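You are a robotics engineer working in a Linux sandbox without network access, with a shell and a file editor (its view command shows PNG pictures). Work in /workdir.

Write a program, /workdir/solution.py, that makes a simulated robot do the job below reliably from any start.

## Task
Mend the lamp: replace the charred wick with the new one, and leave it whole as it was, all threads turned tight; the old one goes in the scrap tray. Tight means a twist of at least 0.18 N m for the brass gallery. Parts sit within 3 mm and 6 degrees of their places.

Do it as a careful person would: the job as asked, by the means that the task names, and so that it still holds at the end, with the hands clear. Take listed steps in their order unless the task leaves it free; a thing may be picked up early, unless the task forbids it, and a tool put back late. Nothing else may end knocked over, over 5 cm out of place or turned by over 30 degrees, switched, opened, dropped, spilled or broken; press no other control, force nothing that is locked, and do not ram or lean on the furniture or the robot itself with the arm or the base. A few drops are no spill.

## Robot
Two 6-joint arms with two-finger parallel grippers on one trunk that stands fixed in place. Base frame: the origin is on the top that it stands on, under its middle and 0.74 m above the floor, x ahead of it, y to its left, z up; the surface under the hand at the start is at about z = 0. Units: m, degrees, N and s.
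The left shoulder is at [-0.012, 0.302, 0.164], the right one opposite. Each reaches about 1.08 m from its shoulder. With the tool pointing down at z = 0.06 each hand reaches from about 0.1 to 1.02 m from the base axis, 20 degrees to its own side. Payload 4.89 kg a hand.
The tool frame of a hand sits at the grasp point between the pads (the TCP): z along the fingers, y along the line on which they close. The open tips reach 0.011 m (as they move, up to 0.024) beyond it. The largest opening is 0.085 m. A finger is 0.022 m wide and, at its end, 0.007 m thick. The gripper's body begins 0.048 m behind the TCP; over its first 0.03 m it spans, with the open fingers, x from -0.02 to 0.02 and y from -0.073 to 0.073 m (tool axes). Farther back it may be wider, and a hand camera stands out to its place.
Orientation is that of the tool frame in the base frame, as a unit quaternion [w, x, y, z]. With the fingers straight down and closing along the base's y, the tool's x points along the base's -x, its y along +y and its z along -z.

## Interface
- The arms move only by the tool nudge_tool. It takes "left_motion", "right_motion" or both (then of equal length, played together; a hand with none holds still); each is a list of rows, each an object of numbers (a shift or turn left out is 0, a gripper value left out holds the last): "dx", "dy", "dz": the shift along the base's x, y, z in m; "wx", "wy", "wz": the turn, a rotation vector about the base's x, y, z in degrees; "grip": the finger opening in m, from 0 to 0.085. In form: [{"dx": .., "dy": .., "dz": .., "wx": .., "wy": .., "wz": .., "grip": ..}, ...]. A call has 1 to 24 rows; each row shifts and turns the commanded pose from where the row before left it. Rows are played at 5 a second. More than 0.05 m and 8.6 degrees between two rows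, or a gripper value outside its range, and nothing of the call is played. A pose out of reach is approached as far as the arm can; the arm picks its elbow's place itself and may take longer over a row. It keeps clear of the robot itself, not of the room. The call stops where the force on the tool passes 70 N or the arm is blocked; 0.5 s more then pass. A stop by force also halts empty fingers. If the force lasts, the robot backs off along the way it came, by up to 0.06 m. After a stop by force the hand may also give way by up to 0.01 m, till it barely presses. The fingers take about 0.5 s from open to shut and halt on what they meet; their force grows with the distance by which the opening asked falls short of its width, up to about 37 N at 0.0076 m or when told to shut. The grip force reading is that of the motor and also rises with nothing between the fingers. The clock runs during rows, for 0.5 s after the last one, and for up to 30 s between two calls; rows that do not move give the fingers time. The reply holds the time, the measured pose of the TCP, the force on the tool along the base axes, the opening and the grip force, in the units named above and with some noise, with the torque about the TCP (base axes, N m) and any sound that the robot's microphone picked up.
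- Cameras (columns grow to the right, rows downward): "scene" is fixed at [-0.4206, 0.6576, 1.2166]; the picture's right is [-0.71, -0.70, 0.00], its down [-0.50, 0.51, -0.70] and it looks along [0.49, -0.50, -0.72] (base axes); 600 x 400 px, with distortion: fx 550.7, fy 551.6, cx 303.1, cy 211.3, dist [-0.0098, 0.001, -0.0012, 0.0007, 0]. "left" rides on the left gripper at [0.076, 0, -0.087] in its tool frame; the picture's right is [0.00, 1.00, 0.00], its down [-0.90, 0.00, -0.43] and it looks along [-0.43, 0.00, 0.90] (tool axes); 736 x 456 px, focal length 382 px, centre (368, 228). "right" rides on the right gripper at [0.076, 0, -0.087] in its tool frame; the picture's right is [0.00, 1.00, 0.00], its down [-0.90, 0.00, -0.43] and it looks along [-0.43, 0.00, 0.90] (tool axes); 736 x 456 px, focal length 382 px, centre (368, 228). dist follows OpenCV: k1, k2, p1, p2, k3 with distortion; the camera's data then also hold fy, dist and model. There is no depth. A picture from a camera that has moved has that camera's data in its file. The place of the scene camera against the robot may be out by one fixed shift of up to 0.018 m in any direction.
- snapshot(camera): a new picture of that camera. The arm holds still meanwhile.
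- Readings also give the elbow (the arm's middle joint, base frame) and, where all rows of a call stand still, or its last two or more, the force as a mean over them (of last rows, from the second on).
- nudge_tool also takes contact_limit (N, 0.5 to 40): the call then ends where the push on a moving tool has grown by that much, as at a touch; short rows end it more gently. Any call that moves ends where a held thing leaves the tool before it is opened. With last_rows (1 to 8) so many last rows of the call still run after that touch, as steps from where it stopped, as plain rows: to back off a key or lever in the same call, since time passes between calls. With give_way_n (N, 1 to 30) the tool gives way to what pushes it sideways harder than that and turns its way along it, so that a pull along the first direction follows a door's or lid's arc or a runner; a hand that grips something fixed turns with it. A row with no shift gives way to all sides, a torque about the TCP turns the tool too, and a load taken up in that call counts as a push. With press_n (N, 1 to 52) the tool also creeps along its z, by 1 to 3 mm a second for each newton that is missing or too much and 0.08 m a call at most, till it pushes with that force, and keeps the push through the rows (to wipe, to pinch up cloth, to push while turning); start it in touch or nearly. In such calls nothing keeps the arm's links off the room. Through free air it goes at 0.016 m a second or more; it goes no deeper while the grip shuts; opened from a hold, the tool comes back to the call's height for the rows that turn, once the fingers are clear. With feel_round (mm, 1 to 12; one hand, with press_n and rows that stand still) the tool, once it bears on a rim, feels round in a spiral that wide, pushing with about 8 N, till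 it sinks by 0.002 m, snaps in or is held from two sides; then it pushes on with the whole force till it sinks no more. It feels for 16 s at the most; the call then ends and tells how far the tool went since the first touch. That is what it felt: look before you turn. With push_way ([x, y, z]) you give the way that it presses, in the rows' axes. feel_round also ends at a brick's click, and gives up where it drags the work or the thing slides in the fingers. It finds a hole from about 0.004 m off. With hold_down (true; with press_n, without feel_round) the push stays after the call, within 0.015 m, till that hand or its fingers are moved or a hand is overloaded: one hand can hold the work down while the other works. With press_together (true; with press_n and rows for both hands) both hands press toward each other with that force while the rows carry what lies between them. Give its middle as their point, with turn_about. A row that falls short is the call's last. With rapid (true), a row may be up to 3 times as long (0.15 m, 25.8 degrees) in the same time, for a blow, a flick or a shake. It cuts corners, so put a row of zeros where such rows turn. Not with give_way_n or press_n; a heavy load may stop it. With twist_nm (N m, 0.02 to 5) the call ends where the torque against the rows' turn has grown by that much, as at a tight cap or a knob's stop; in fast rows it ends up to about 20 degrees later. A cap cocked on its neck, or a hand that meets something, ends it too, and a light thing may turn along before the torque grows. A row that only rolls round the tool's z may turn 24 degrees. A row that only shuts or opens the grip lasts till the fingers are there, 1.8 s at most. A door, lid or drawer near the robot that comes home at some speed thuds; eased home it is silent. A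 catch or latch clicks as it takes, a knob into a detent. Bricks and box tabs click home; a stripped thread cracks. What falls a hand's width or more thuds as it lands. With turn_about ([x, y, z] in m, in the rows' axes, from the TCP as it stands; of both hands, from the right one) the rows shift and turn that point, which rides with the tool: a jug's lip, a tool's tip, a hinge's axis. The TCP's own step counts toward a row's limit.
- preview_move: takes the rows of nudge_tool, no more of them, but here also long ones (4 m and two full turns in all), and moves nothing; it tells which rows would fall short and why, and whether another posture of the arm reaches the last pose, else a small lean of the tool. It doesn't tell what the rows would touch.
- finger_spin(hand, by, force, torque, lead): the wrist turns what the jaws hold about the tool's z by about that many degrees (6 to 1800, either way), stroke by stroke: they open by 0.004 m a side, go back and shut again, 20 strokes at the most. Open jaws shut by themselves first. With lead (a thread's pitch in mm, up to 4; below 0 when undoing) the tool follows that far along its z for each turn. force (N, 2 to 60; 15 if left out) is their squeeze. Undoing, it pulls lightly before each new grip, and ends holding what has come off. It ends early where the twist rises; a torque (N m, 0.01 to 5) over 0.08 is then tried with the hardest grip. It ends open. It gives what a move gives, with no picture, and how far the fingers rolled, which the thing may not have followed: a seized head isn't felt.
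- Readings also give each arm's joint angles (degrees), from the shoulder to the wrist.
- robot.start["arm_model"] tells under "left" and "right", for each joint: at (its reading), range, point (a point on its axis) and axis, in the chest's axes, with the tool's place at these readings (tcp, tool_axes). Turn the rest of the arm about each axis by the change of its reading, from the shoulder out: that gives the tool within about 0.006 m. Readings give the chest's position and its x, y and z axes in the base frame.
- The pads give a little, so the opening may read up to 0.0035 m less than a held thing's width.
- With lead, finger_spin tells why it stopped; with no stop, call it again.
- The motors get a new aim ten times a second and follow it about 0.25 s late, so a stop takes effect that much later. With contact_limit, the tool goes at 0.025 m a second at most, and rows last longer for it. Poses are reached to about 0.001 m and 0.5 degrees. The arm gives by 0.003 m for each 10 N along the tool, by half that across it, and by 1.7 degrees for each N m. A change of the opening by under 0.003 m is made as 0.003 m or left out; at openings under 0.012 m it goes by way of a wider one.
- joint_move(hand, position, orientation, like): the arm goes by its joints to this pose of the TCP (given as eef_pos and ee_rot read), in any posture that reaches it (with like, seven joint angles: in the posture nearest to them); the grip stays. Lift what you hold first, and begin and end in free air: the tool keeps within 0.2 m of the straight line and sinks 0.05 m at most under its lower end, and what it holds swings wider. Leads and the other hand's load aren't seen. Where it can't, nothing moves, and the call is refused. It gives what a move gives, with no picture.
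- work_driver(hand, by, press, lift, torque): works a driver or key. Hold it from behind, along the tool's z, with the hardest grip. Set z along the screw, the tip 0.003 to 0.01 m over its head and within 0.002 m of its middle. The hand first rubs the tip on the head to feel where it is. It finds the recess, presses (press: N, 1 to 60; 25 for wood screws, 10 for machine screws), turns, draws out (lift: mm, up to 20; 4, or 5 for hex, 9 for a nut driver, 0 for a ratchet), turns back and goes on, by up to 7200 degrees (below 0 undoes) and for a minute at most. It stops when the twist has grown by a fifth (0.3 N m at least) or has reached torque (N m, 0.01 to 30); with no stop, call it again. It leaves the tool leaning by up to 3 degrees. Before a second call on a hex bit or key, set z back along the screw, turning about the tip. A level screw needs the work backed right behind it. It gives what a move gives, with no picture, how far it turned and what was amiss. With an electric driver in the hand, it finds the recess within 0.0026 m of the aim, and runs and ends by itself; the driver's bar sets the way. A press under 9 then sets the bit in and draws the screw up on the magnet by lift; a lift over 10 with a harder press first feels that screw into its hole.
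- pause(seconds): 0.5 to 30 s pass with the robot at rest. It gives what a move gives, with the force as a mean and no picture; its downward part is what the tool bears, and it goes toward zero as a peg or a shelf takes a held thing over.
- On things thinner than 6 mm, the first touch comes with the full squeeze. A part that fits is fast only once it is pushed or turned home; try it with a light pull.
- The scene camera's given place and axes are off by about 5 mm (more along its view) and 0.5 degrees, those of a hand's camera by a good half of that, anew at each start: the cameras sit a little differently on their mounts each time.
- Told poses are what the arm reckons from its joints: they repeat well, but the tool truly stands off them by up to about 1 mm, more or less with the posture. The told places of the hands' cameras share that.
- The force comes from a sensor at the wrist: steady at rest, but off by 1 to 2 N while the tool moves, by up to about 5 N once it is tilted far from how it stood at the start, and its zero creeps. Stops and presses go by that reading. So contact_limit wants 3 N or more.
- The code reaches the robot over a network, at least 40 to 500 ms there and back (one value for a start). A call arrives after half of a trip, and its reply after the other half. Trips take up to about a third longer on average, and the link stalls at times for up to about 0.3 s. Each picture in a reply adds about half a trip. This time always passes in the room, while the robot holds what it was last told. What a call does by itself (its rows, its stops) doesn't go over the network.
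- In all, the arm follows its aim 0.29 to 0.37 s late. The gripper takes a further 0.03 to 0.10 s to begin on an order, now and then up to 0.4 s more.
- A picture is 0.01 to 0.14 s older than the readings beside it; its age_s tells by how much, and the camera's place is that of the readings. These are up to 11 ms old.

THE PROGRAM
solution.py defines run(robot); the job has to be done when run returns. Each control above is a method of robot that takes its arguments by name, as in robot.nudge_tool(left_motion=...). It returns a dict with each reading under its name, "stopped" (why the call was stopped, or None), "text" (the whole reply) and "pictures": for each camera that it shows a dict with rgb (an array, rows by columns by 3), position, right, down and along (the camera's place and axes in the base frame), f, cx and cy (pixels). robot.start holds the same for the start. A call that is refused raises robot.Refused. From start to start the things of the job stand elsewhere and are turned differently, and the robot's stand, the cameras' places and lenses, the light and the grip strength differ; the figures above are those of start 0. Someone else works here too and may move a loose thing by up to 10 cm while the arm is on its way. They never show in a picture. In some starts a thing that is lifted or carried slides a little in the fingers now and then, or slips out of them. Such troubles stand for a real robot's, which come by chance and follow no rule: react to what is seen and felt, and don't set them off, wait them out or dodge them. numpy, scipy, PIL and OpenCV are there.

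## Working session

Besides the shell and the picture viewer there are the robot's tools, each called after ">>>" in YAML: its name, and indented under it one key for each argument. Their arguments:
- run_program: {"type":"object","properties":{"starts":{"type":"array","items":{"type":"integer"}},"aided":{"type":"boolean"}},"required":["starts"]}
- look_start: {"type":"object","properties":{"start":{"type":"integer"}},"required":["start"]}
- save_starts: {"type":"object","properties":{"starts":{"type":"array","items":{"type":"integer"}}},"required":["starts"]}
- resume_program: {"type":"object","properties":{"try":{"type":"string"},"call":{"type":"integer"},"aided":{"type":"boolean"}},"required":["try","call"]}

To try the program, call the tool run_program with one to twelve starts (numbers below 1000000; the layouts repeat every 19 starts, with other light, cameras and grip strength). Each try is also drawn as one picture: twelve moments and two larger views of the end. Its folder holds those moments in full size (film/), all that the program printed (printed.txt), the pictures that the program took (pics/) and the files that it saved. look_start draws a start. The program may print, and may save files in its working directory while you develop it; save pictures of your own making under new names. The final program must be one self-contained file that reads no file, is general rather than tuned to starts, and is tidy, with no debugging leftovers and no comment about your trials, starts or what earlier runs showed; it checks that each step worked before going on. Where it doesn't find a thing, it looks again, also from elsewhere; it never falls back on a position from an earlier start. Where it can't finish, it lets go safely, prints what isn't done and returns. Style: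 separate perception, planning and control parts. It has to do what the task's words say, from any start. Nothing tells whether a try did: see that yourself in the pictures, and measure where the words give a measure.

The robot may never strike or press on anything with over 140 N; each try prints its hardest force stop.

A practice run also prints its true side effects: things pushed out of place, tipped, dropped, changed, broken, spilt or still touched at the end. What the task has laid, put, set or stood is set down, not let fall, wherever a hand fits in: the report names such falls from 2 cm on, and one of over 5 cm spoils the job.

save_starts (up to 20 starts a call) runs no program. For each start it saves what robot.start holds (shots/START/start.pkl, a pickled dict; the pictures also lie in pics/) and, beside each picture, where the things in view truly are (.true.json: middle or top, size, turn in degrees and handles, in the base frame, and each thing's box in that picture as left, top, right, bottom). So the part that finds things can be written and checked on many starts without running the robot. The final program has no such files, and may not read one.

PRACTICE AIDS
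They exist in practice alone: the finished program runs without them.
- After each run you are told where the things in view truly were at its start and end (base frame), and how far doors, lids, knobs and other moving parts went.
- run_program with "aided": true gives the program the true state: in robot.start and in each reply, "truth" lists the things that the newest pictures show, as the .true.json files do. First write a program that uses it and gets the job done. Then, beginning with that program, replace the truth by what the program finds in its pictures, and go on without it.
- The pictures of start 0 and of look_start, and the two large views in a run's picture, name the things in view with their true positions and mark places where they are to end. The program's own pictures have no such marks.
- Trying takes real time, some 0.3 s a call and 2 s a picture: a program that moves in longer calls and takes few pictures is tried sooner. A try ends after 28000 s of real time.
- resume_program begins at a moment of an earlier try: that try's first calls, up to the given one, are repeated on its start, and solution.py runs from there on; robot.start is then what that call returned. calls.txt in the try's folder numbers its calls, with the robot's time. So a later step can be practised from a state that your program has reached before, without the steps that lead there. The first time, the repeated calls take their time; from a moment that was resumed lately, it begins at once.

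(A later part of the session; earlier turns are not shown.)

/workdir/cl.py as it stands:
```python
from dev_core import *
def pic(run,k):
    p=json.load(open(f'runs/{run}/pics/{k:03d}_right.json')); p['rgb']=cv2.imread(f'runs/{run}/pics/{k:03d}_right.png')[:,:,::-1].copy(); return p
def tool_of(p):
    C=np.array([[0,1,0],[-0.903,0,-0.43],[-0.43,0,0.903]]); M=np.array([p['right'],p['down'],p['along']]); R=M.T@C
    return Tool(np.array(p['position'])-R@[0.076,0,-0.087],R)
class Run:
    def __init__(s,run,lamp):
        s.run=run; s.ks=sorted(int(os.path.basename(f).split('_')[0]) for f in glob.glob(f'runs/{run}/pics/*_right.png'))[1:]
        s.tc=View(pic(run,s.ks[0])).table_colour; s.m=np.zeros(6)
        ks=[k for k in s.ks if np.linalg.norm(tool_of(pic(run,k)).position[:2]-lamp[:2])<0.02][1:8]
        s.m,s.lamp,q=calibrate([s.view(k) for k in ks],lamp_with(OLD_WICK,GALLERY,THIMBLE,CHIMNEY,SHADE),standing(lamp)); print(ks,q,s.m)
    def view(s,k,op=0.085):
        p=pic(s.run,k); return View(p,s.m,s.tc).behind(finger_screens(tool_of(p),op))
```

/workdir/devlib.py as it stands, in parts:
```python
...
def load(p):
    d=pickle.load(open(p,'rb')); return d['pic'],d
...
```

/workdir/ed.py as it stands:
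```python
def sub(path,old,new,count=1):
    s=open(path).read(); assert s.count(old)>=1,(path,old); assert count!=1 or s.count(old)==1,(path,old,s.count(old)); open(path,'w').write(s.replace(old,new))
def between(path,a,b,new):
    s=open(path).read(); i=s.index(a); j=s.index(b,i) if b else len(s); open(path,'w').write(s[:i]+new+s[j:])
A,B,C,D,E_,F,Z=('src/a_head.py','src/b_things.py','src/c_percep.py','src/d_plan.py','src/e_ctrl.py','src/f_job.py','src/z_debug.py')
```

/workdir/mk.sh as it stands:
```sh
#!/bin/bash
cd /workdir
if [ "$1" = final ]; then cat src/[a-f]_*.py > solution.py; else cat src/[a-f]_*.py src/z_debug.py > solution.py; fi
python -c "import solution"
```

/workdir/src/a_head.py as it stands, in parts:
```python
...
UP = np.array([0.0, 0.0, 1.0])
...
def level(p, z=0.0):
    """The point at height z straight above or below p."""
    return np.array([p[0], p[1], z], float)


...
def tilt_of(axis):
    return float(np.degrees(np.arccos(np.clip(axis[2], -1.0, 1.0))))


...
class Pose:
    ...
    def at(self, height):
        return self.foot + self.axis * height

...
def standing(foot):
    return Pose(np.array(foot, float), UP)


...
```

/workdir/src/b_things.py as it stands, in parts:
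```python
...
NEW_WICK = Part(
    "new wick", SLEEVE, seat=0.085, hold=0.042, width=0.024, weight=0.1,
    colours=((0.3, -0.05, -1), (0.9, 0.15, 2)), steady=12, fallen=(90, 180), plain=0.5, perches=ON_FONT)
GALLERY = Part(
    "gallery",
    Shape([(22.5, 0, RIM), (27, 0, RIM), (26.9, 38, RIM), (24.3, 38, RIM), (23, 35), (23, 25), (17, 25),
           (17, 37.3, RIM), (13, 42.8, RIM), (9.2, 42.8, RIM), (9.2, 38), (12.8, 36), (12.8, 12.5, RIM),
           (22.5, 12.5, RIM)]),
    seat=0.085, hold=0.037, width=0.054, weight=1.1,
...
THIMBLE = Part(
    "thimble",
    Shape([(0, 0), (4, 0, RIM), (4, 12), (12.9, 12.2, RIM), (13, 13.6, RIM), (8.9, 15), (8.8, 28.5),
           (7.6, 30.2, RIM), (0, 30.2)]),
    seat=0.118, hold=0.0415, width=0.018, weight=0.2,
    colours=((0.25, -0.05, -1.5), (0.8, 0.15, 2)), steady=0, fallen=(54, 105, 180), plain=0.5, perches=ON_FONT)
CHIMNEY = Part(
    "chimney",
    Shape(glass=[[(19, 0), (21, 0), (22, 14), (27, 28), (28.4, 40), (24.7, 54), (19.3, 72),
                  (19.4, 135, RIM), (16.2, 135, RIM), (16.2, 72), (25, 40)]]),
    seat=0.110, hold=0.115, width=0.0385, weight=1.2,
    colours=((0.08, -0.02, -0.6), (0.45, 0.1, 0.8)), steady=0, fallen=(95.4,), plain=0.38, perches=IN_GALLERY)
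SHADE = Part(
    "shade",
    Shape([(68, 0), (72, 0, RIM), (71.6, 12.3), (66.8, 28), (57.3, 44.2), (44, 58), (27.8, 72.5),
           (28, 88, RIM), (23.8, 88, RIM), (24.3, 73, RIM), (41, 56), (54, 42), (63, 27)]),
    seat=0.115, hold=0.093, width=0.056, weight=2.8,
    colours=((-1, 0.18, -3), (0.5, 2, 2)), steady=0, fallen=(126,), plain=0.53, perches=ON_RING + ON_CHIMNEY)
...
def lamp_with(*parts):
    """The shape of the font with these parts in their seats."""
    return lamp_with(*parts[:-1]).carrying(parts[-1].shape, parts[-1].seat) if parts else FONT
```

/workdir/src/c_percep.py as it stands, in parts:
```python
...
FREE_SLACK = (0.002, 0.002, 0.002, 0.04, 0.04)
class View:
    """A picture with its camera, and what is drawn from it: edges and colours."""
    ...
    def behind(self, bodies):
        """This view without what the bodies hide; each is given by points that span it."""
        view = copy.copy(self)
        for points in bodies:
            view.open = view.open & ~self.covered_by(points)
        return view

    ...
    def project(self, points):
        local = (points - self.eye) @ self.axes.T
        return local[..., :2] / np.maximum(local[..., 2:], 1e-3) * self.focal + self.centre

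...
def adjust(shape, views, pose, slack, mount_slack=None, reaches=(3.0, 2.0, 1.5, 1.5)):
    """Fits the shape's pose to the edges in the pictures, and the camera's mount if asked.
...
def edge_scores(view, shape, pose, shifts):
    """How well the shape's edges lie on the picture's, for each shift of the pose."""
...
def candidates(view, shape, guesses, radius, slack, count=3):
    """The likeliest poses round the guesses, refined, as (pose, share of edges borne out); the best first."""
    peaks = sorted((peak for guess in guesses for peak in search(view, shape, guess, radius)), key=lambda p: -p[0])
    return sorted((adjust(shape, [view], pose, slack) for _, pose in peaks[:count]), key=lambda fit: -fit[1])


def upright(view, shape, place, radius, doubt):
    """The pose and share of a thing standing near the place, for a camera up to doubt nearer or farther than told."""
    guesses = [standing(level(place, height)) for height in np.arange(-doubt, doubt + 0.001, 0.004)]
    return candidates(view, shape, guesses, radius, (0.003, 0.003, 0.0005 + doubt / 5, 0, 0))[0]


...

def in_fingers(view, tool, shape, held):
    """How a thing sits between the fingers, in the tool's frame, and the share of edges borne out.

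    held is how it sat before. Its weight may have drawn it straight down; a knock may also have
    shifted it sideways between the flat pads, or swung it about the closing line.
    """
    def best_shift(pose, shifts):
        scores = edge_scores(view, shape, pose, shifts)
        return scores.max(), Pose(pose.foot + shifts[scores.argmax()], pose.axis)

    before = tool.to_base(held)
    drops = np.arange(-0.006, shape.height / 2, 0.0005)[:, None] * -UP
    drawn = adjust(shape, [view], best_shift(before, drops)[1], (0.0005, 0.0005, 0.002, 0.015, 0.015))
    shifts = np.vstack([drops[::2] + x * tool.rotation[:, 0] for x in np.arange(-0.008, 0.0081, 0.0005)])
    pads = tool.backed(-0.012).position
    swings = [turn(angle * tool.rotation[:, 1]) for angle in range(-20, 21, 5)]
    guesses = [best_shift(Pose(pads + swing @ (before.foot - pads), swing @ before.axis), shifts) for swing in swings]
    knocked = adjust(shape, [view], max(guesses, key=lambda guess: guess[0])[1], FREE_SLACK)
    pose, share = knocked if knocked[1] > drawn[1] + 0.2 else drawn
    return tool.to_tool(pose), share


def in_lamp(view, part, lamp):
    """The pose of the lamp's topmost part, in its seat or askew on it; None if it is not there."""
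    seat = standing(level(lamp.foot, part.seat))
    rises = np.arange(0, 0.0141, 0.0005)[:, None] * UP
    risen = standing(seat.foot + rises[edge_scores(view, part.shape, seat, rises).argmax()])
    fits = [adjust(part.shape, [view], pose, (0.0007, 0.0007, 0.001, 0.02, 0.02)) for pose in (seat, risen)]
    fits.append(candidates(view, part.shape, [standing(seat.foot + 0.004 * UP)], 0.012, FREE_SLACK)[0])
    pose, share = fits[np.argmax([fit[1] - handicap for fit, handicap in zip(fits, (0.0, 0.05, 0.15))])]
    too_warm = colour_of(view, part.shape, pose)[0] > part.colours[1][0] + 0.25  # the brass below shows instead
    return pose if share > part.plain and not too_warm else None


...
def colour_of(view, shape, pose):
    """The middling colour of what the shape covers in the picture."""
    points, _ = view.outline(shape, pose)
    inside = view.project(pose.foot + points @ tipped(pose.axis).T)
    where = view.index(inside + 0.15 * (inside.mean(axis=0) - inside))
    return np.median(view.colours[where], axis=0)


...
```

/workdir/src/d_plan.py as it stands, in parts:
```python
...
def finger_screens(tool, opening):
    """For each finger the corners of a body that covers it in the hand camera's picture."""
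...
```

```bash
cd /workdir && cat > seatdb.py <<'E'
from cl import *
import pickle,sys
from multiprocessing import Pool
def one(run):
    ks=sorted(int(os.path.basename(f).split('_')[0]) for f in glob.glob(f'runs/{run}/pics/*_right.png'))[1:]
    ts={}
    for k in ks:
        ts[k]=tool_of(json.load(open(f'runs/{run}/pics/{k:03d}_right.json')))
    first=[k for k in ks if abs(ts[k].position[2]-0.29)<0.002 and abs(ts[k].position[0]-0.15)<0.02][0]
    lamp=level(ts[first].position)
    r=Run(run,lamp)
    out=[]
    for k in ks:
        t=ts[k]
        if np.linalg.norm(t.position[:2]-r.lamp.foot[:2])>0.008: continue
        z=t.position[2]
        name=None
        if abs(z-0.2195)<0.0013: name='THIMBLE'
        elif abs(z-0.182)<0.0013: name='GALLERY'
        elif abs(z-0.187)<0.0013: name='WICK'
        elif abs(z-0.285)<0.0013: name='TALL'
        if name is None: continue
        v=r.view(k)
        if name=='TALL': name='SHADE' if (v.colours[...,1]>0.2).sum()>9000 and (v.colours[150:300,300:440,1]>0.2).mean()>0.3 and (v.colours[150:300,300:440,0]<0.5).mean()>0.7 else 'CHIMNEY'
        if name=='WICK': name='OLD_WICK' if not any(o[1]=='OLD_WICK' for o in out) else 'NEW_WICK'
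        order=[NEW_WICK,GALLERY,THIMBLE,CHIMNEY,SHADE]
        n={'OLD_WICK':1,'NEW_WICK':1,'GALLERY':2,'THIMBLE':3,'CHIMNEY':4,'SHADE':5}[name]
        lp,sh=upright(v,lamp_with(*order[:n]),r.lamp.foot,0.025,0.0)
        out.append((k,name,level(lp.foot),sh))
    return run,r.m,r.tc,out
if __name__=='__main__':
    runs=sorted(d for d in os.listdir('runs') if d[:3] in('044','053','054','057'))
    with Pool(2) as p: res=p.map(one,runs,1)
    pickle.dump(res,open('seatdb.pkl','wb'))
    for run,m,tc,out in res: print(run,[(k,n[:2],round(s,2)) for k,n,l,s in out])
E
export OMP_NUM_THREADS=1 OPENBLAS_NUM_THREADS=1; time python seatdb.py | grep _start | cut -c1-330
```

```text
044_start222 [(51, 'SH', np.float64(0.65)), (82, 'CH', np.float64(0.73)), (106, 'TH', np.float64(0.84)), (130, 'GA', np.float64(0.86)), (179, 'OL', np.float64(0.81)), (229, 'NE', np.float64(0.79)), (304, 'GA', np.float64(0.85)), (331, 'TH', np.float64(0.84)), (368, 'CH', np.float64(0.69)), (401, 'SH', np.float64(0.52))]
044_start223 [(51, 'SH', np.float64(0.69)), (79, 'CH', np.float64(0.76)), (106, 'TH', np.float64(0.87)), (130, 'GA', np.float64(0.87)), (148, 'GA', np.float64(0.88)), (195, 'OL', np.float64(0.82)), (277, 'NE', np.float64(0.81)), (349, 'GA', np.float64(0.88)), (386, 'TH', np.float64(0.85)), (415, 'CH', np.float64(0.77)), (447, 'S
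044_start224 [(51, 'SH', np.float64(0.74)), (79, 'CH', np.float64(0.79)), (104, 'TH', np.float64(0.9)), (129, 'GA', np.float64(0.89)), (177, 'OL', np.float64(0.88)), (253, 'NE', np.float64(0.83)), (328, 'GA', np.float64(0.89)), (355, 'TH', np.float64(0.9)), (382, 'CH', np.float64(0.78)), (415, 'SH', np.float64(0.73))]
044_start225 [(51, 'SH', np.float64(0.72)), (79, 'CH', np.float64(0.78)), (104, 'TH', np.float64(0.9)), (131, 'GA', np.float64(0.9)), (180, 'OL', np.float64(0.84)), (240, 'NE', np.float64(0.84)), (314, 'GA', np.float64(0.89)), (344, 'TH', np.float64(0.9)), (371, 'CH', np.float64(0.72)), (403, 'SH', np.float64(0.65))]
044_start226 [(51, 'SH', np.float64(0.68)), (79, 'CH', np.float64(0.77)), (106, 'TH', np.float64(0.82)), (130, 'GA', np.float64(0.86)), (179, 'OL', np.float64(0.83)), (239, 'NE', np.float64(0.77)), (324, 'GA', np.float64(0.88)), (352, 'TH', np.float64(0.82)), (380, 'CH', np.float64(0.72)), (412, 'SH', np.float64(0.55))]
044_start227 [(51, 'SH', np.float64(0.69)), (79, 'CH', np.float64(0.75)), (106, 'TH', np.float64(0.86)), (132, 'GA', np.float64(0.87)), (180, 'OL', np.float64(0.8)), (265, 'NE', np.float64(0.79)), (337, 'GA', np.float64(0.87)), (367, 'TH', np.float64(0.86)), (394, 'CH', np.float64(0.71)), (426, 'SH', np.float64(0.57))]
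044_start228 [(51, 'SH', np.float64(0.62)), (79, 'CH', np.float64(0.7)), (104, 'TH', np.float64(0.78)), (129, 'GA', np.float64(0.8)), (176, 'OL', np.float64(0.74)), (253, 'NE', np.float64(0.73)), (327, 'GA', np.float64(0.79)), (354, 'TH', np.float64(0.76)), (381, 'CH', np.float64(0.63)), (413, 'SH', np.float64(0.58))]
044_start229 [(51, 'SH', np.float64(0.7)), (80, 'CH', np.float64(0.76)), (105, 'TH', np.float64(0.87)), (130, 'GA', np.float64(0.89)), (179, 'OL', np.float64(0.82)), (230, 'NE', np.float64(0.78)), (304, 'GA', np.float64(0.87)), (332, 'TH', np.float64(0.87)), (359, 'CH', np.float64(0.75)), (392, 'SH', np.float64(0.67))]
044_start230 [(50, 'SH', np.float64(0.72)), (80, 'CH', np.float64(0.79)), (104, 'TH', np.float64(0.9)), (128, 'GA', np.float64(0.91)), (175, 'OL', np.float64(0.88)), (226, 'NE', np.float64(0.88)), (298, 'GA', np.float64(0.91)), (326, 'TH', np.float64(0.91)), (353, 'CH', np.float64(0.79)), (387, 'SH', np.float64(0.74))]
044_start231 [(51, 'SH', np.float64(0.71)), (79, 'CH', np.float64(0.78)), (104, 'TH', np.float64(0.87)), (129, 'GA', np.float64(0.89)), (177, 'OL', np.float64(0.83)), (237, 'NE', np.float64(0.82)), (329, 'GA', np.float64(0.9)), (357, 'TH', np.float64(0.87)), (384, 'CH', np.float64(0.77)), (417, 'SH', np.float64(0.67))]
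044_start232 [(51, 'SH', np.float64(0.73)), (82, 'CH', np.float64(0.77)), (106, 'TH', np.float64(0.89)), (130, 'GA', np.float64(0.88)), (178, 'OL', np.float64(0.85)), (231, 'NE', np.float64(0.85)), (307, 'GA', np.float64(0.89)), (334, 'TH', np.float64(0.89)), (361, 'CH', np.float64(0.72)), (395, 'SH', np.float64(0.66))]
044_start233 [(50, 'SH', np.float64(0.7)), (80, 'CH', np.float64(0.79)), (104, 'TH', np.float64(0.88)), (129, 'GA', np.float64(0.88)), (175, 'OL', np.float64(0.86)), (226, 'NE', np.float64(0.84)), (298, 'GA', np.float64(0.89)), (325, 'TH', np.float64(0.88)), (352, 'CH', np.float64(0.75)), (387, 'SH', np.float64(0.62))]
053_start234 [(54, 'SH', np.float64(0.7)), (82, 'CH', np.float64(0.78)), (107, 'TH', np.float64(0.89)), (134, 'GA', np.float64(0.9)), (182, 'OL', np.float64(0.86)), (268, 'NE', np.float64(0.85)), (341, 'GA', np.float64(0.9)), (370, 'TH', np.float64(0.88)), (397, 'CH', np.float64(0.77)), (430, 'SH', np.float64(0.67))]
053_start235 [(55, 'SH', np.float64(0.74)), (86, 'CH', np.float64(0.79)), (110, 'TH', np.float64(0.91)), (135, 'GA', np.float64(0.9)), (182, 'OL', np.float64(0.85)), (234, 'NE', np.float64(0.87)), (306, 'GA', np.float64(0.9)), (334, 'TH', np.float64(0.91)), (361, 'CH', np.float64(0.72)), (396, 'SH', np.float64(0.68))]
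053_start236 [(54, 'SH', np.float64(0.63)), (85, 'CH', np.float64(0.72)), (109, 'TH', np.float64(0.75)), (134, 'GA', np.float64(0.78)), (181, 'OL', np.float64(0.74)), (272, 'NE', np.float64(0.72)), (344, 'GA', np.float64(0.79)), (371, 'TH', np.float64(0.76)), (406, 'CH', np.float64(0.7)), (439, 'SH', np.float64(0.56))]
053_start237 [(54, 'SH', np.float64(0.69)), (82, 'CH', np.float64(0.76)), (109, 'TH', np.float64(0.88)), (135, 'GA', np.float64(0.89)), (182, 'OL', np.float64(0.84)), (239, 'NE', np.float64(0.87)), (313, 'GA', np.float64(0.9)), (342, 'TH', np.float64(0.88)), (370, 'CH', np.float64(0.71)), (402, 'SH', np.float64(0.63))]
053_start238 [(54, 'SH', np.float64(0.71)), (82, 'CH', np.float64(0.75)), (107, 'TH', np.float64(0.86)), (132, 'GA', np.float64(0.88)), (181, 'OL', np.float64(0.83)), (231, 'NE', np.float64(0.83)), (304, 'GA', np.float64(0.87)), (332, 'TH', np.float64(0.87)), (359, 'CH', np.float64(0.7)), (392, 'SH', np.float64(0.63))]
053_start239 [(54, 'SH', np.float64(0.63)), (82, 'CH', np.float64(0.72)), (109, 'TH', np.float64(0.83)), (135, 'GA', np.float64(0.83)), (183, 'OL', np.float64(0.77)), (249, 'NE', np.float64(0.75)), (323, 'GA', np.float64(0.83)), (353, 'TH', np.float64(0.8)), (382, 'CH', np.float64(0.73)), (415, 'SH', np.float64(0.61))]
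053_start240 [(54, 'SH', np.float64(0.72)), (82, 'CH', np.float64(0.78)), (107, 'TH', np.float64(0.89)), (132, 'GA', np.float64(0.87)), (200, 'OL', np.float64(0.87)), (288, 'NE', np.float64(0.85)), (380, 'GA', np.float64(0.89)), (417, 'TH', np.float64(0.88)), (444, 'CH', np.float64(0.74)), (476, 'SH', np.float64(0.71))]
053_start241 [(55, 'SH', np.float64(0.73)), (86, 'CH', np.float64(0.78)), (110, 'TH', np.float64(0.9)), (135, 'GA', np.float64(0.88)), (183, 'OL', np.float64(0.87)), (233, 'NE', np.float64(0.88)), (309, 'GA', np.float64(0.89)), (355, 'TH', np.float64(0.88)), (382, 'CH', np.float64(0.77)), (416, 'SH', np.float64(0.69))]
053_start242 [(54, 'SH', np.float64(0.72)), (82, 'CH', np.float64(0.77)), (109, 'TH', np.float64(0.89)), (133, 'GA', np.float64(0.9)), (181, 'OL', np.float64(0.85)), (266, 'NE', np.float64(0.85)), (339, 'GA', np.float64(0.9)), (385, 'TH', np.float64(0.9)), (414, 'CH', np.float64(0.78)), (446, 'SH', np.float64(0.6))]
053_start243 [(53, 'SH', np.float64(0.67)), (81, 'CH', np.float64(0.72)), (106, 'TH', np.float64(0.83)), (131, 'GA', np.float64(0.86)), (179, 'OL', np.float64(0.78)), (247, 'NE', np.float64(0.77)), (321, 'GA', np.float64(0.85)), (348, 'TH', np.float64(0.81)), (376, 'CH', np.float64(0.71)), (408, 'SH', np.float64(0.62))]
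053_start244 [(54, 'SH', np.float64(0.69)), (82, 'CH', np.float64(0.76)), (107, 'TH', np.float64(0.85)), (132, 'GA', np.float64(0.88)), (181, 'OL', np.float64(0.84)), (231, 'NE', np.float64(0.8)), (306, 'GA', np.float64(0.88)), (334, 'TH', np.float64(0.86)), (362, 'CH', np.float64(0.75)), (394, 'SH', np.float64(0.67))]
053_start245 [(53, 'SH', np.float64(0.73)), (80, 'CH', np.float64(0.8)), (105, 'TH', np.float64(0.9)), (130, 'GA', np.float64(0.89)), (177, 'OL', np.float64(0.83)), (238, 'NE', np.float64(0.82)), (313, 'GA', np.float64(0.91)), (341, 'TH', np.float64(0.9)), (368, 'CH', np.float64(0.79)), (400, 'SH', np.float64(0.7))]
054_start246 [(54, 'SH', np.float64(0.7)), (82, 'CH', np.float64(0.77)), (108, 'TH', np.float64(0.88)), (134, 'GA', np.float64(0.88)), (182, 'OL', np.float64(0.82)), (257, 'NE', np.float64(0.82)), (329, 'GA', np.float64(0.88)), (359, 'TH', np.float64(0.85)), (386, 'CH', np.float64(0.76)), (418, 'SH', np.float64(0.63))]
054_start247 [(54, 'SH', np.float64(0.69)), (82, 'CH', np.float64(0.76)), (107, 'TH', np.float64(0.85)), (132, 'GA', np.float64(0.87)), (181, 'OL', np.float64(0.83)), (260, 'NE', np.float64(0.85)), (334, 'GA', np.float64(0.87)), (362, 'TH', np.float64(0.84)), (389, 'CH', np.float64(0.76)), (421, 'SH', np.float64(0.64))]
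054_start248 [(55, 'SH', np.float64(0.65)), (84, 'CH', np.float64(0.71)), (109, 'TH', np.float64(0.82)), (134, 'GA', np.float64(0.84)), (181, 'OL', np.float64(0.8)), (232, 'NE', np.float64(0.79)), (307, 'GA', np.float64(0.85)), (334, 'TH', np.float64(0.82)), (361, 'CH', np.float64(0.68)), (394, 'SH', np.float64(0.58))]
054_start249 [(55, 'SH', np.float64(0.64)), (86, 'CH', np.float64(0.71)), (110, 'TH', np.float64(0.75)), (135, 'GA', np.float64(0.8)), (182, 'OL', np.float64(0.75)), (233, 'NE', np.float64(0.74)), (306, 'GA', np.float64(0.79)), (529, 'TH', np.float64(0.77)), (556, 'CH', np.float64(0.73)), (589, 'SH', np.float64(0.63))]
054_start250 [(54, 'SH', np.float64(0.64)), (82, 'CH', np.float64(0.75)), (107, 'TH', np.float64(0.78)), (133, 'GA', np.float64(0.82)), (182, 'OL', np.float64(0.77)), (278, 'NE', np.float64(0.74)), (353, 'GA', np.float64(0.81)), (382, 'TH', np.float64(0.78)), (409, 'CH', np.float64(0.71)), (442, 'SH', np.float64(0.56))]
054_start251 [(54, 'SH', np.float64(0.65)), (85, 'CH', np.float64(0.71)), (109, 'TH', np.float64(0.84)), (133, 'GA', np.float64(0.84)), (182, 'OL', np.float64(0.79)), (242, 'NE', np.float64(0.82)), (317, 'GA', np.float64(0.84)), (344, 'TH', np.float64(0.84)), (371, 'CH', np.float64(0.73)), (405, 'SH', np.float64(0.63))]
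054_start252 [(54, 'SH', np.float64(0.7)), (85, 'CH', np.float64(0.75)), (109, 'TH', np.float64(0.88)), (134, 'GA', np.float64(0.89)), (180, 'OL', np.float64(0.83)), (231, 'NE', np.float64(0.84)), (322, 'GA', np.float64(0.89)), (349, 'TH', np.float64(0.87)), (377, 'CH', np.float64(0.76)), (411, 'SH', np.float64(0.65))]
054_start253 [(55, 'SH', np.float64(0.71)), (83, 'CH', np.float64(0.77)), (108, 'TH', np.float64(0.87)), (135, 'GA', np.float64(0.87)), (182, 'OL', np.float64(0.84)), (254, 'NE', np.float64(0.83)), (326, 'GA', np.float64(0.89)), (374, 'TH', np.float64(0.87)), (401, 'CH', np.float64(0.71)), (434, 'SH', np.float64(0.59))]
054_start254 [(53, 'SH', np.float64(0.73)), (83, 'CH', np.float64(0.78)), (107, 'TH', np.float64(0.89)), (132, 'GA', np.float64(0.88)), (179, 'OL', np.float64(0.82)), (230, 'NE', np.float64(0.84)), (303, 'GA', np.float64(0.88)), (340, 'TH', np.float64(0.89)), (367, 'CH', np.float64(0.76)), (402, 'SH', np.float64(0.7))]
054_start255 [(59, 'SH', np.float64(0.7)), (90, 'CH', np.float64(0.76)), (114, 'TH', np.float64(0.87)), (139, 'GA', np.float64(0.88)), (185, 'OL', np.float64(0.84)), (262, 'NE', np.float64(0.83)), (335, 'GA', np.float64(0.89)), (468, 'TH', np.float64(0.87)), (495, 'CH', np.float64(0.77)), (528, 'SH', np.float64(0.69))]
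054_start256 [(54, 'SH', np.float64(0.63)), (82, 'CH', np.float64(0.71)), (109, 'TH', np.float64(0.8)), (135, 'GA', np.float64(0.82)), (183, 'OL', np.float64(0.76)), (242, 'NE', np.float64(0.76)), (315, 'GA', np.float64(0.83)), (464, 'TH', np.float64(0.8)), (491, 'CH', np.float64(0.69)), (524, 'SH', np.float64(0.5))]
054_start257 [(54, 'SH', np.float64(0.7)), (83, 'CH', np.float64(0.77)), (108, 'TH', np.float64(0.87)), (133, 'GA', np.float64(0.89)), (180, 'OL', np.float64(0.82)), (230, 'NE', np.float64(0.83)), (303, 'GA', np.float64(0.88)), (330, 'TH', np.float64(0.85)), (357, 'CH', np.float64(0.73)), (390, 'SH', np.float64(0.59))]
057_start258 [(53, 'SH', np.float64(0.68)), (80, 'CH', np.float64(0.74)), (107, 'TH', np.float64(0.85)), (133, 'GA', np.float64(0.88)), (179, 'OL', np.float64(0.82)), (239, 'NE', np.float64(0.81)), (311, 'GA', np.float64(0.86)), (340, 'TH', np.float64(0.85)), (369, 'CH', np.float64(0.66)), (401, 'SH', np.float64(0.63))]
057_start259 [(54, 'SH', np.float64(0.67)), (82, 'CH', np.float64(0.72)), (106, 'TH', np.float64(0.85)), (131, 'GA', np.float64(0.84)), (178, 'OL', np.float64(0.81)), (267, 'NE', np.float64(0.79)), (340, 'GA', np.float64(0.86)), (367, 'TH', np.float64(0.84)), (394, 'CH', np.float64(0.73)), (427, 'SH', np.float64(0.66))]
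057_start260 [(54, 'SH', np.float64(0.7)), (85, 'CH', np.float64(0.75)), (109, 'TH', np.float64(0.88)), (133, 'GA', np.float64(0.89)), (171, 'GA', np.float64(0.64)), (207, 'OL', np.float64(0.83)), (256, 'NE', np.float64(0.85)), (331, 'GA', np.float64(0.87)), (358, 'TH', np.float64(0.85)), (386, 'CH', np.float64(0.78)), (419, 'SH
057_start261 [(54, 'SH', np.float64(0.67)), (81, 'CH', np.float64(0.72)), (108, 'TH', np.float64(0.79)), (132, 'GA', np.float64(0.82)), (179, 'OL', np.float64(0.79)), (265, 'NE', np.float64(0.77)), (339, 'GA', np.float64(0.81)), (384, 'TH', np.float64(0.78)), (414, 'CH', np.float64(0.71)), (446, 'SH', np.float64(0.57))]
057_start262 [(54, 'SH', np.float64(0.62)), (82, 'CH', np.float64(0.69)), (107, 'TH', np.float64(0.78)), (132, 'GA', np.float64(0.81)), (169, 'GA', np.float64(0.55)), (204, 'OL', np.float64(0.75)), (270, 'NE', np.float64(0.72)), (345, 'GA', np.float64(0.8)), (372, 'TH', np.float64(0.76)), (400, 'CH', np.float64(0.68)), (432, 'SH
057_start263 [(54, 'SH', np.float64(0.7)), (83, 'CH', np.float64(0.76)), (108, 'TH', np.float64(0.86)), (134, 'GA', np.float64(0.86)), (181, 'OL', np.float64(0.8)), (240, 'NE', np.float64(0.81)), (313, 'GA', np.float64(0.88)), (380, 'TH', np.float64(0.84)), (407, 'CH', np.float64(0.67)), (440, 'SH', np.float64(0.59))]
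057_start264 [(55, 'SH', np.float64(0.61)), (83, 'CH', np.float64(0.72)), (109, 'TH', np.float64(0.77)), (133, 'GA', np.float64(0.79)), (182, 'OL', np.float64(0.74)), (259, 'NE', np.float64(0.75)), (333, 'GA', np.float64(0.8)), (379, 'TH', np.float64(0.76)), (385, 'TH', np.float64(0.76)), (497, 'TH', np.float64(0.78)), (503, 'TH
057_start265 [(54, 'SH', np.float64(0.68)), (82, 'CH', np.float64(0.77)), (109, 'TH', np.float64(0.86)), (135, 'GA', np.float64(0.89)), (182, 'OL', np.float64(0.85)), (257, 'NE', np.float64(0.84)), (329, 'GA', np.float64(0.88)), (377, 'TH', np.float64(0.87)), (404, 'CH', np.float64(0.76)), (437, 'SH', np.float64(0.69))]
057_start266 [(54, 'SH', np.float64(0.71)), (82, 'CH', np.float64(0.77)), (107, 'TH', np.float64(0.89)), (132, 'GA', np.float64(0.89)), (179, 'OL', np.float64(0.87)), (256, 'NE', np.float64(0.86)), (342, 'GA', np.float64(0.89)), (388, 'TH', np.float64(0.88)), (415, 'CH', np.float64(0.71)), (448, 'SH', np.float64(0.55))]
057_start267 [(54, 'SH', np.float64(0.69)), (83, 'CH', np.float64(0.74)), (108, 'TH', np.float64(0.87)), (133, 'GA', np.float64(0.87)), (181, 'OL', np.float64(0.8)), (232, 'NE', np.float64(0.81)), (317, 'GA', np.float64(0.88)), (363, 'TH', np.float64(0.86)), (390, 'CH', np.float64(0.72)), (423, 'SH', np.float64(0.64))]
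057_start268 [(55, 'SH', np.float64(0.64)), (86, 'CH', np.float64(0.73)), (110, 'TH', np.float64(0.78)), (135, 'GA', np.float64(0.78)), (182, 'OL', np.float64(0.75)), (233, 'NE', np.float64(0.72)), (306, 'GA', np.float64(0.81)), (333, 'TH', np.float64(0.77)), (360, 'CH', np.float64(0.66)), (394, 'SH', np.float64(0.53))]
057_start269 [(53, 'SH', np.float64(0.74)), (80, 'CH', np.float64(0.8)), (105, 'TH', np.float64(0.92)), (131, 'GA', np.float64(0.9)), (180, 'OL', np.float64(0.86)), (238, 'NE', np.float64(0.89)), (313, 'GA', np.float64(0.91)), (350, 'TH', np.float64(0.9)), (377, 'CH', np.float64(0.73)), (410, 'SH', np.float64(0.65))]
real	4m29.261s
user	8m23.623s
sys	0m24.484s
```

```bash
cd /workdir && cat > seatst.py <<'E'
from cl import *
import pickle,sys,collections
from multiprocessing import Pool
np.set_printoptions(precision=2,suppress=True,linewidth=150)
db=pickle.load(open('seatdb.pkl','rb'))
def view_of(run,m,tc,k):
    p=pic(run,k); return View(p,m,tc).behind(finger_screens(tool_of(p),0.085))
def one(rec):
    run,m,tc,out=rec; res=[]
    for k,name,foot,sh in out:
        if name not in sys.argv[1:] and sys.argv[1:]: continue
        part=globals()[name]; v=view_of(run,m,tc,k)
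        seat = standing(level(foot, part.seat))
        rises = np.arange(0, 0.0141, 0.0005)[:, None] * UP
        risen = standing(seat.foot + rises[edge_scores(v, part.shape, seat, rises).argmax()])
        fits = [adjust(part.shape, [v], pose, (0.0007, 0.0007, 0.001, 0.02, 0.02)) for pose in (seat, risen)]
        fits.append(candidates(v, part.shape, [standing(seat.foot + 0.004 * UP)], 0.012, FREE_SLACK)[0])
        res.append((run,k,name,[(np.r_[(p.foot-seat.foot)*1000,tilt_of(p.axis)],s) for p,s in fits],colour_of(v,part.shape,fits[0][0])[0]))
    return res
if __name__=='__main__':
    with Pool(2) as p: res=sum(p.map(one,db,1),[])
    pickle.dump(res,open('seatst.pkl','wb'))
    for name in ('OLD_WICK','NEW_WICK','GALLERY','THIMBLE','CHIMNEY','SHADE'):
        rs=[r for r in res if r[2]==name]
        if not rs: continue
        S=np.array([[f[1] for f in r[3]] for r in rs]); P=np.array([[f[0] for f in r[3]] for r in rs])
        q=lambda a: np.percentile(a,[0,5,50,95,100])
        print(name,len(rs),'plain',globals()[name].plain,'warm max',globals()[name].colours[1][0]+0.25)
        print('  seat share',q(S[:,0]),' risen-seat',q(S[:,1]-S[:,0]),' free-seat',q(S[:,2]-S[:,0]))
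        print('  seat off',q(np.linalg.norm(P[:,0,:3],axis=1)),'tilt',q(P[:,0,3]),' free z',q(P[:,2,2]),' warm',q([r[4] for r in rs]))
        for r in rs:
            s=[f[1] for f in r[3]]
            if s[2]-s[0]>0.1 or s[1]-s[0]>0.03 or s[0]<globals()[name].plain+0.04: print('     ',r[0],r[1],np.array(s),r[3][1][0],r[3][2][0])
E
export OMP_NUM_THREADS=1 OPENBLAS_NUM_THREADS=1; time python seatst.py
```

```text
OLD_WICK 48 plain 0.4 warm max 1.45
  seat share [0.49 0.52 0.61 0.74 0.75]  risen-seat [-0.16 -0.11  0.    0.    0.01]  free-seat [-0.12 -0.1  -0.01  0.05  0.09]
  seat off [0.14 0.18 0.33 0.61 0.72] tilt [0.06 0.08 0.23 0.4  0.44]  free z [2.84 3.19 3.84 4.42 4.54]  warm [0.5  0.52 0.56 0.63 0.66]
NEW_WICK 48 plain 0.5 warm max 1.15
  seat share [0.57 0.61 0.7  0.76 0.8 ]  risen-seat [-0.12 -0.08  0.    0.02  0.05]  free-seat [-0.06 -0.06 -0.    0.06  0.09]
  seat off [0.06 0.12 0.25 0.44 0.63] tilt [0.07 0.19 0.44 0.72 0.79]  free z [2.41 2.77 3.16 4.03 4.37]  warm [0.55 0.55 0.57 0.59 0.61]
      044_start233 226 [0.73 0.77 0.76] [0.27 0.24 1.24 0.6 ] [0.42 0.07 3.05 1.28]
GALLERY 99 plain 0.45 warm max 4.25
  seat share [0.36 0.81 0.86 0.89 0.91]  risen-seat [-0.01 -0.    0.    0.    0.45]  free-seat [-0.05 -0.03 -0.    0.01  0.43]
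  seat off [0.09 0.16 0.31 0.45 0.71] tilt [0.04 0.09 0.28 0.59 0.73]  free z [-0.34 -0.26  0.02  0.7   5.54]  warm [1.47 1.53 1.6  1.64 1.7 ]
      057_start260 171 [0.47 0.85 0.85] [-0.05  0.19  5.63  0.17] [-0.09  0.24  5.54  0.2 ]
      057_start262 169 [0.36 0.81 0.79] [-0.15  0.3   5.64  0.5 ] [-0.35  0.42  5.08  0.48]
THIMBLE 100 plain 0.5 warm max 1.05
  seat share [0.6  0.67 0.8  0.87 0.89]  risen-seat [0.   0.   0.   0.02 0.04]  free-seat [-0.15 -0.06  0.03  0.13  0.24]
  seat off [0.03 0.12 0.28 0.56 0.69] tilt [0.03 0.07 0.24 0.47 0.63]  free z [3.13 3.21 3.66 4.18 4.36]  warm [0.42 0.43 0.44 0.46 0.48]
      044_start228 354 [0.65 0.67 0.79] [-0.1  -0.05  0.61  0.06] [ 0.79 -1.42  4.09  0.1 ]
      044_start232 334 [0.78 0.78 0.88] [-0.02 -0.2   0.02  0.13] [ 0.77 -1.24  3.13  0.84]
      053_start239 353 [0.82 0.85 0.89] [-0.17 -0.07  1.19  0.26] [ 0.47 -0.82  3.71  0.49]
      053_start243 348 [0.76 0.76 0.89] [-0.43 -0.3   0.22  0.53] [ 0.58 -1.52  3.83  0.65]
      054_start249 529 [0.77 0.8  0.87] [-0.47 -0.22  0.83  0.48] [ 0.05 -1.44  4.12  0.19]
      054_start250 107 [0.67 0.67 0.8 ] [-0.19 -0.13  0.25  0.18] [ 0.67 -1.55  4.18  0.27]
      054_start256 464 [0.67 0.67 0.79] [-0.12 -0.16  0.07  0.29] [ 0.94 -1.59  4.06  0.43]
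      057_start261 384 [0.73 0.77 0.8 ] [-0.4  -0.21  0.77  0.38] [ 0.42 -1.32  4.03  0.44]
      057_start264 379 [0.62 0.62 0.87] [-0.17 -0.3   0.15  0.35] [ 0.65 -2.08  4.36  0.2 ]
      057_start264 385 [0.6  0.6  0.82] [-0.24 -0.26  0.14  0.28] [ 0.58 -1.98  4.15  0.36]
      057_start264 497 [0.62 0.62 0.82] [-0.1  -0.3   0.09  0.2 ] [ 0.71 -2.05  4.17  0.12]
      057_start264 503 [0.67 0.67 0.8 ] [-0.17 -0.34  0.12  0.33] [ 0.66 -2.05  4.23  0.21]
      057_start268 333 [0.67 0.67 0.78] [-0.03 -0.08  0.19  0.05] [ 1.15 -1.61  4.27  0.17]
CHIMNEY 96 plain 0.38 warm max 0.7
  seat share [0.52 0.55 0.61 0.66 0.68]  risen-seat [-0.02 -0.    0.    0.01  0.01]  free-seat [-0.12 -0.09 -0.01  0.02  0.03]
  seat off [0.11 0.14 0.37 0.65 0.82] tilt [0.02 0.04 0.12 0.29 0.48]  free z [0.41 0.53 0.76 1.44 4.35]  warm [0.33 0.34 0.4  0.45 0.46]
SHADE 96 plain 0.53 warm max 0.75
  seat share [0.6  0.64 0.72 0.76 0.78]  risen-seat [-0.04 -0.01  0.    0.01  0.01]  free-seat [-0.2  -0.17 -0.08 -0.    0.03]
  seat off [0.02 0.09 0.28 0.57 0.67] tilt [0.01 0.04 0.11 0.25 0.8 ]  free z [0.89 1.2  3.39 4.07 6.15]  warm [0.13 0.15 0.16 0.18 0.19]
real	0m35.839s
user	1m7.760s
sys	0m1.546s
```

```bash
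cd /workdir && cat > seat2.py <<'E'
from seatst import *
def two(rec):
    run,m,tc,out=rec; res=[]
    for k,name,foot,sh in out:
        part=globals()[name]; v=view_of(run,m,tc,k)
        seat = standing(level(foot, part.seat))
        a,sa=adjust(part.shape, [v], seat, (0.0007, 0.0007, 0.001, 0.02, 0.02))
        b,sb=candidates(v, part.shape, [standing(seat.foot + 0.004 * UP)], 0.012, FREE_SLACK)[0]
        d=[np.linalg.norm(v.project(a.at(h))-v.project(b.at(h))) for h in (0,part.shape.height/2,part.shape.height)]
        res.append((name,run,k,sb-sa,d,tilt_of(b.axis)))
    return res
if __name__=='__main__':
    with Pool(2) as p: res=sum(p.map(two,db,1),[])
    for name in ('OLD_WICK','NEW_WICK','GALLERY','THIMBLE','CHIMNEY','SHADE'):
        rs=[r for r in res if r[0]==name and r[3]>0]
        q=lambda a: np.percentile(a,[0,50,95,100])
        print(name,len(rs),[q([r[4][i] for r in rs]) for i in range(3)],q([r[5] for r in rs]))
E
export OMP_NUM_THREADS=1 OPENBLAS_NUM_THREADS=1; time python seat2.py; grep -n "def free_spots" -B2 -A26 src/d_plan.py; grep -n "class TableMap" -A62 src/c_percep.py
```

```text
OLD_WICK 14 [array([0.29, 3.49, 6.22, 6.26]), array([0.28, 5.32, 6.99, 7.01]), array([0.62, 7.28, 8.07, 8.09])] [0.49 0.88 2.15 2.17]
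NEW_WICK 22 [array([0.84, 1.14, 1.7 , 1.73]), array([0.36, 0.51, 0.88, 1.2 ]), array([0.18, 0.36, 0.54, 0.75])] [0.27 0.68 1.03 1.28]
GALLERY 27 [array([0.01, 0.04, 2.28, 5.44]), array([0.01, 0.03, 2.61, 6.48]), array([0.02, 0.03, 3.15, 7.9 ])] [0.05 0.2  0.48 0.57]
THIMBLE 76 [array([0.1 , 0.54, 0.85, 0.93]), array([0.1 , 0.34, 0.62, 0.72]), array([0.27, 0.47, 0.8 , 0.96])] [0.09 0.6  0.97 1.34]
CHIMNEY 28 [array([0.12, 0.67, 3.86, 4.96]), array([0.07, 0.47, 2.45, 3.13]), array([0.01, 0.05, 0.16, 0.18])] [0.05 0.25 0.87 1.1 ]
SHADE 5 [array([1.07, 2.29, 3.18, 3.25]), array([0.67, 1.34, 1.85, 1.86]), array([0.38, 0.87, 1.14, 1.17])] [0.49 0.87 1.44 1.47]
324-        return widest[0], widest[-1]
325-
326:    def free_spots(self, part):
327-        """Places on bare table for setting the part down, the best first."""
328-        bare = cv2.distanceTransform((self.table.cells > 0).astype(np.uint8), cv2.DIST_L2, 5) * self.table.CELL
329-        spots = self.table.points[::3, ::3][bare[::3, ::3] > part.shape.radius + 0.03]
330-        from_shoulder = np.linalg.norm(level(self.linkage.shoulder) - spots, axis=1)
331-        spots = spots[(from_shoulder > 0.33) & (from_shoulder < 0.7) & (spots[:, 0] > 0.2)]
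332-        room = np.min([self.gaps(np.c_[spots + height * UP, np.full(len(spots), radius)])
333-                       for height, radius in ((0.02, part.shape.radius), (0.11, 0.06), (0.2, 0.06))], axis=0)
334-        cost = np.linalg.norm(spots - level(self.lamp.foot), axis=1) - 8 * np.minimum(room, 0.11)
335-        return spots[np.argsort(cost)][:120:20]
336-
337-    def pushes(self, part):
338-        """Ways of pushing a fallen part with shut fingers, as (cost, tool); the cheap ones lead into the open."""
339-        pose, options = self.loose[part], []
340-        middle = pose.at(part.shape.height / 2)
341-        for azimuth, lean in product(range(0, 360, 15), range(-48, 49, 12)) if tilt_of(pose.axis) > 30 else ():
342-            rotation = facing(azimuth, lean)
343-            edge, way, fingers = rotation.T
344-            behind = ((middle - part.shape.hull(pose)) @ way).max() + 0.013
345-            tips = floor_under(middle, self.tray) - behind * way + (0.003 + 0.011 * abs(edge[2])) * UP
346-            goal = middle + 0.05 * way
347-            room = min(self.gaps(chain(goal, goal + 0.1 * UP, 0.0, 3), (part,)).min(), 0.1)
348-            options.append((abs(lean) / 30 - 100 * room, Tool(tips - finger_tip(0.0) * fingers, rotation)))
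349-        return options
350-
351-    def settings(self, load, place, step):
352-        """Ways of putting the load down here, as (cost, tool).
382:class TableMap:
383-    """A level plane seen from above: 1 where bare table showed through it, -1 where not, 0 unseen."""
384-    CELL = 0.005
385-
386-    def __init__(self, views, height=0.0):
387-        x, y = np.meshgrid(np.arange(-0.2, 0.85, self.CELL), np.arange(-0.9, 0.9, self.CELL), indexing="ij")
388-        self.points = np.dstack([x, y, np.zeros_like(x)])
389-        self.cells = np.zeros(x.shape, np.float32)
390-        for view in views:
391-            where = view.index(view.project(self.points + height * UP))
392-            shown = view.open[where] > 0
393-            self.cells[shown & (self.cells == 0)] = -1
394-            self.cells[shown & view.bare[where]] = 1
395-        self.far_edge = x[(self.cells > 0).sum(axis=1) > 40].max(initial=0.0)
396-
397-    def still_bare(self, view, place, radius):
398-        """Whether a new picture shows nothing on the table round the place; notes it if it does."""
399-        disc = np.linalg.norm(self.points - place, axis=2) < radius
400-        covered = cv2.erode(view.open, np.ones((15, 15), np.uint8)) & ~view.bare
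401-        bare = covered[view.index(view.project(self.points[disc]))].sum() * self.CELL ** 2 < 0.0001
402-        if not bare:
403-            self.cells[disc] = -1
404-        return bare
405-
406-    def find_rectangle(self, size, yaws, allowed, open_side=False):
407-        """The covered rectangle with bare table round it, and how clear it is (2 at best).
408-
409-        With open_side, the long side to the left of yaw need not border on bare table.
410-        """
411-        half = int(np.hypot(*size) / 2 / self.CELL) + 4
412-        ticks = self.CELL * np.arange(-half, half + 1)
413-        grid = np.dstack(np.meshgrid(ticks, ticks, [0.0], indexing="ij"))[:, :, :3]
414-        best = (None, -np.inf)
415-        for yaw in yaws:
416-            local = grid @ turn(yaw * UP)
417-            beyond = (np.abs(local[..., :2]) - np.divide(size, 2)).max(axis=2)
418-            counted = local[..., 1] < (0.0 if open_side else np.inf)
419-            inside, outside = (beyond < 0) & (beyond > -0.03) & counted, (beyond > 0) & (beyond < 0.02) & counted
420-            scores = cv2.filter2D(self.cells, -1, outside / outside.sum() - inside / inside.sum())
421-            cell = np.unravel_index(np.where(allowed, scores, -np.inf).argmax(), scores.shape)
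422-            if scores[cell] > best[1]:
423-                best = (Rectangle(self.points[cell], yaw, size), scores[cell])
424-        return best
real	0m35.258s
user	0m58.033s
sys	0m1.583s
```

```bash
cd /workdir && cp -r src src_bak_057 && python - <<'E'
from ed import *
sub(C,'''    fits.append(candidates(view, part.shape, [standing(seat.foot + 0.004 * UP)], 0.012, FREE_SLACK)[0])
    pose, share = fits[np.argmax(''','''    fits.append(candidates(view, part.shape, [standing(seat.foot + 0.004 * UP)], 0.012, FREE_SLACK)[0])
    if looks_alike(view, part.shape, fits[0][0], fits[2][0]):
        fits[0] = fits[0][0], max(fits[0][1], fits[2][1])
    pose, share = fits[np.argmax(''')
sub(C,'''def in_fingers(view, tool, shape, held):''','''def looks_alike(view, shape, one, other):
    """Whether two poses differ only along the line of sight, where a single picture cannot tell them apart."""
    ends = [view.project(np.array([pose.foot, pose.at(shape.height)])) for pose in (one, other)]
    return np.linalg.norm(ends[0] - ends[1], axis=1).max() < 2.0


def in_fingers(view, tool, shape, held):''')
E
./mk.sh >/dev/null; cat dev_core.py | head -20; cat > seat3.py <<'E'
from seatst import *
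def three(rec):
    run,m,tc,out=rec; res=[]
    for k,name,foot,sh in out:
        part=globals()[name]; v=view_of(run,m,tc,k); lamp=standing(foot)
        p=in_lamp(v,part,lamp)
        off=None if p is None else np.linalg.norm(p.foot-level(foot,part.seat))
        if p is None or off>0.0016 or tilt_of(p.axis)>2: res.append((run,k,name,off))
        # the part that would sit on top next must not be seen
        nxt={'OLD_WICK':GALLERY,'NEW_WICK':GALLERY,'GALLERY':THIMBLE,'THIMBLE':CHIMNEY,'CHIMNEY':SHADE}.get(name)
        if nxt and in_lamp(v,nxt,lamp) is not None: res.append((run,k,'FALSE',nxt.name))
    zs=[tool_of(json.load(open(f))).position for f in sorted(glob.glob(f'runs/{run}/pics/*_right.json'))]
    n=sum(1 for z in zs if np.linalg.norm(z[:2]-out[0][2][:2])<0.008 and 0.190<z[2]<0.21)
    return res,n
if __name__=='__main__':
    with Pool(2) as p: res=p.map(three,db,1)
    for r,n in res:
        for x in r: print(x)
    print([n for r,n in res])
E
export OMP_NUM_THREADS=1 OPENBLAS_NUM_THREADS=1; time python seat3.py; grep -h -i "park\|set_down\|spot" runs/053_start234/printed.txt | head
```

```text
import sys,glob,time,os
from devlib import *
exec(''.join(open(f).read() for f in sorted(glob.glob('/workdir/src/[a-d]_*.py'))))
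np.set_printoptions(suppress=True,precision=2,linewidth=200)
PARTS={'shade':SHADE,'chimney':CHIMNEY,'thimble':THIMBLE,'gallery':GALLERY,'charred wick':OLD_WICK,'new wick':NEW_WICK}
def rtool(r,s='right'):
    q=r[s+'_ee_rot']; return Tool(np.array(r[s+'_eef_pos']),Rotation.from_quat(list(q[1:])+[q[0]]).as_matrix())
def dtool(d,s='right'): return rtool(d['read'],s)
def mkview(path,s='right',mount=np.zeros(6),tc=None):
    p,d=load(path); return View(p,mount,tc).behind(finger_screens(dtool(d,s),d['read'][s+'_opening'])),d
def tr(d,name):
    t=[t for t in d['truth'] if t['name']==name and 'centre' in t]
    return np.array([t[0]['centre'][0],t[0]['centre'][1],t[0]['foot_top_z'][0]]) if t else None
def shots(run):
    """call number -> (side, picture, reply)"""
    start,log=pickle.load(open(run+'/log.pkl','rb'))[:2]
    files=[f for f in sorted(glob.glob(run+'/pics/*.png'),key=lambda f:int(os.path.basename(f).split('_')[0])) if '/000_' not in f]
    snaps=[]; last=start
    for i,(n,kw,r) in enumerate(log):
        if 'right_eef_pos' in r: last=r
('057_start260', 171, 'GALLERY', np.float64(0.00563573914009083))
('057_start262', 169, 'GALLERY', np.float64(0.005649110291457367))
[3, 4, 3, 4, 4, 4, 3, 3, 3, 3, 3, 3, 3, 3, 3, 3, 3, 3, 4, 5, 5, 3, 3, 3, 3, 3, 3, 5, 7, 3, 3, 6, 4, 3, 6, 3, 3, 3, 3, 5, 3, 8, 17, 5, 5, 5, 3, 4]
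>> park shade
>> park chimney
>> park thimble
>> park gallery
>> park new wick
real	1m8.732s
user	1m58.409s
sys	0m1.492s
```

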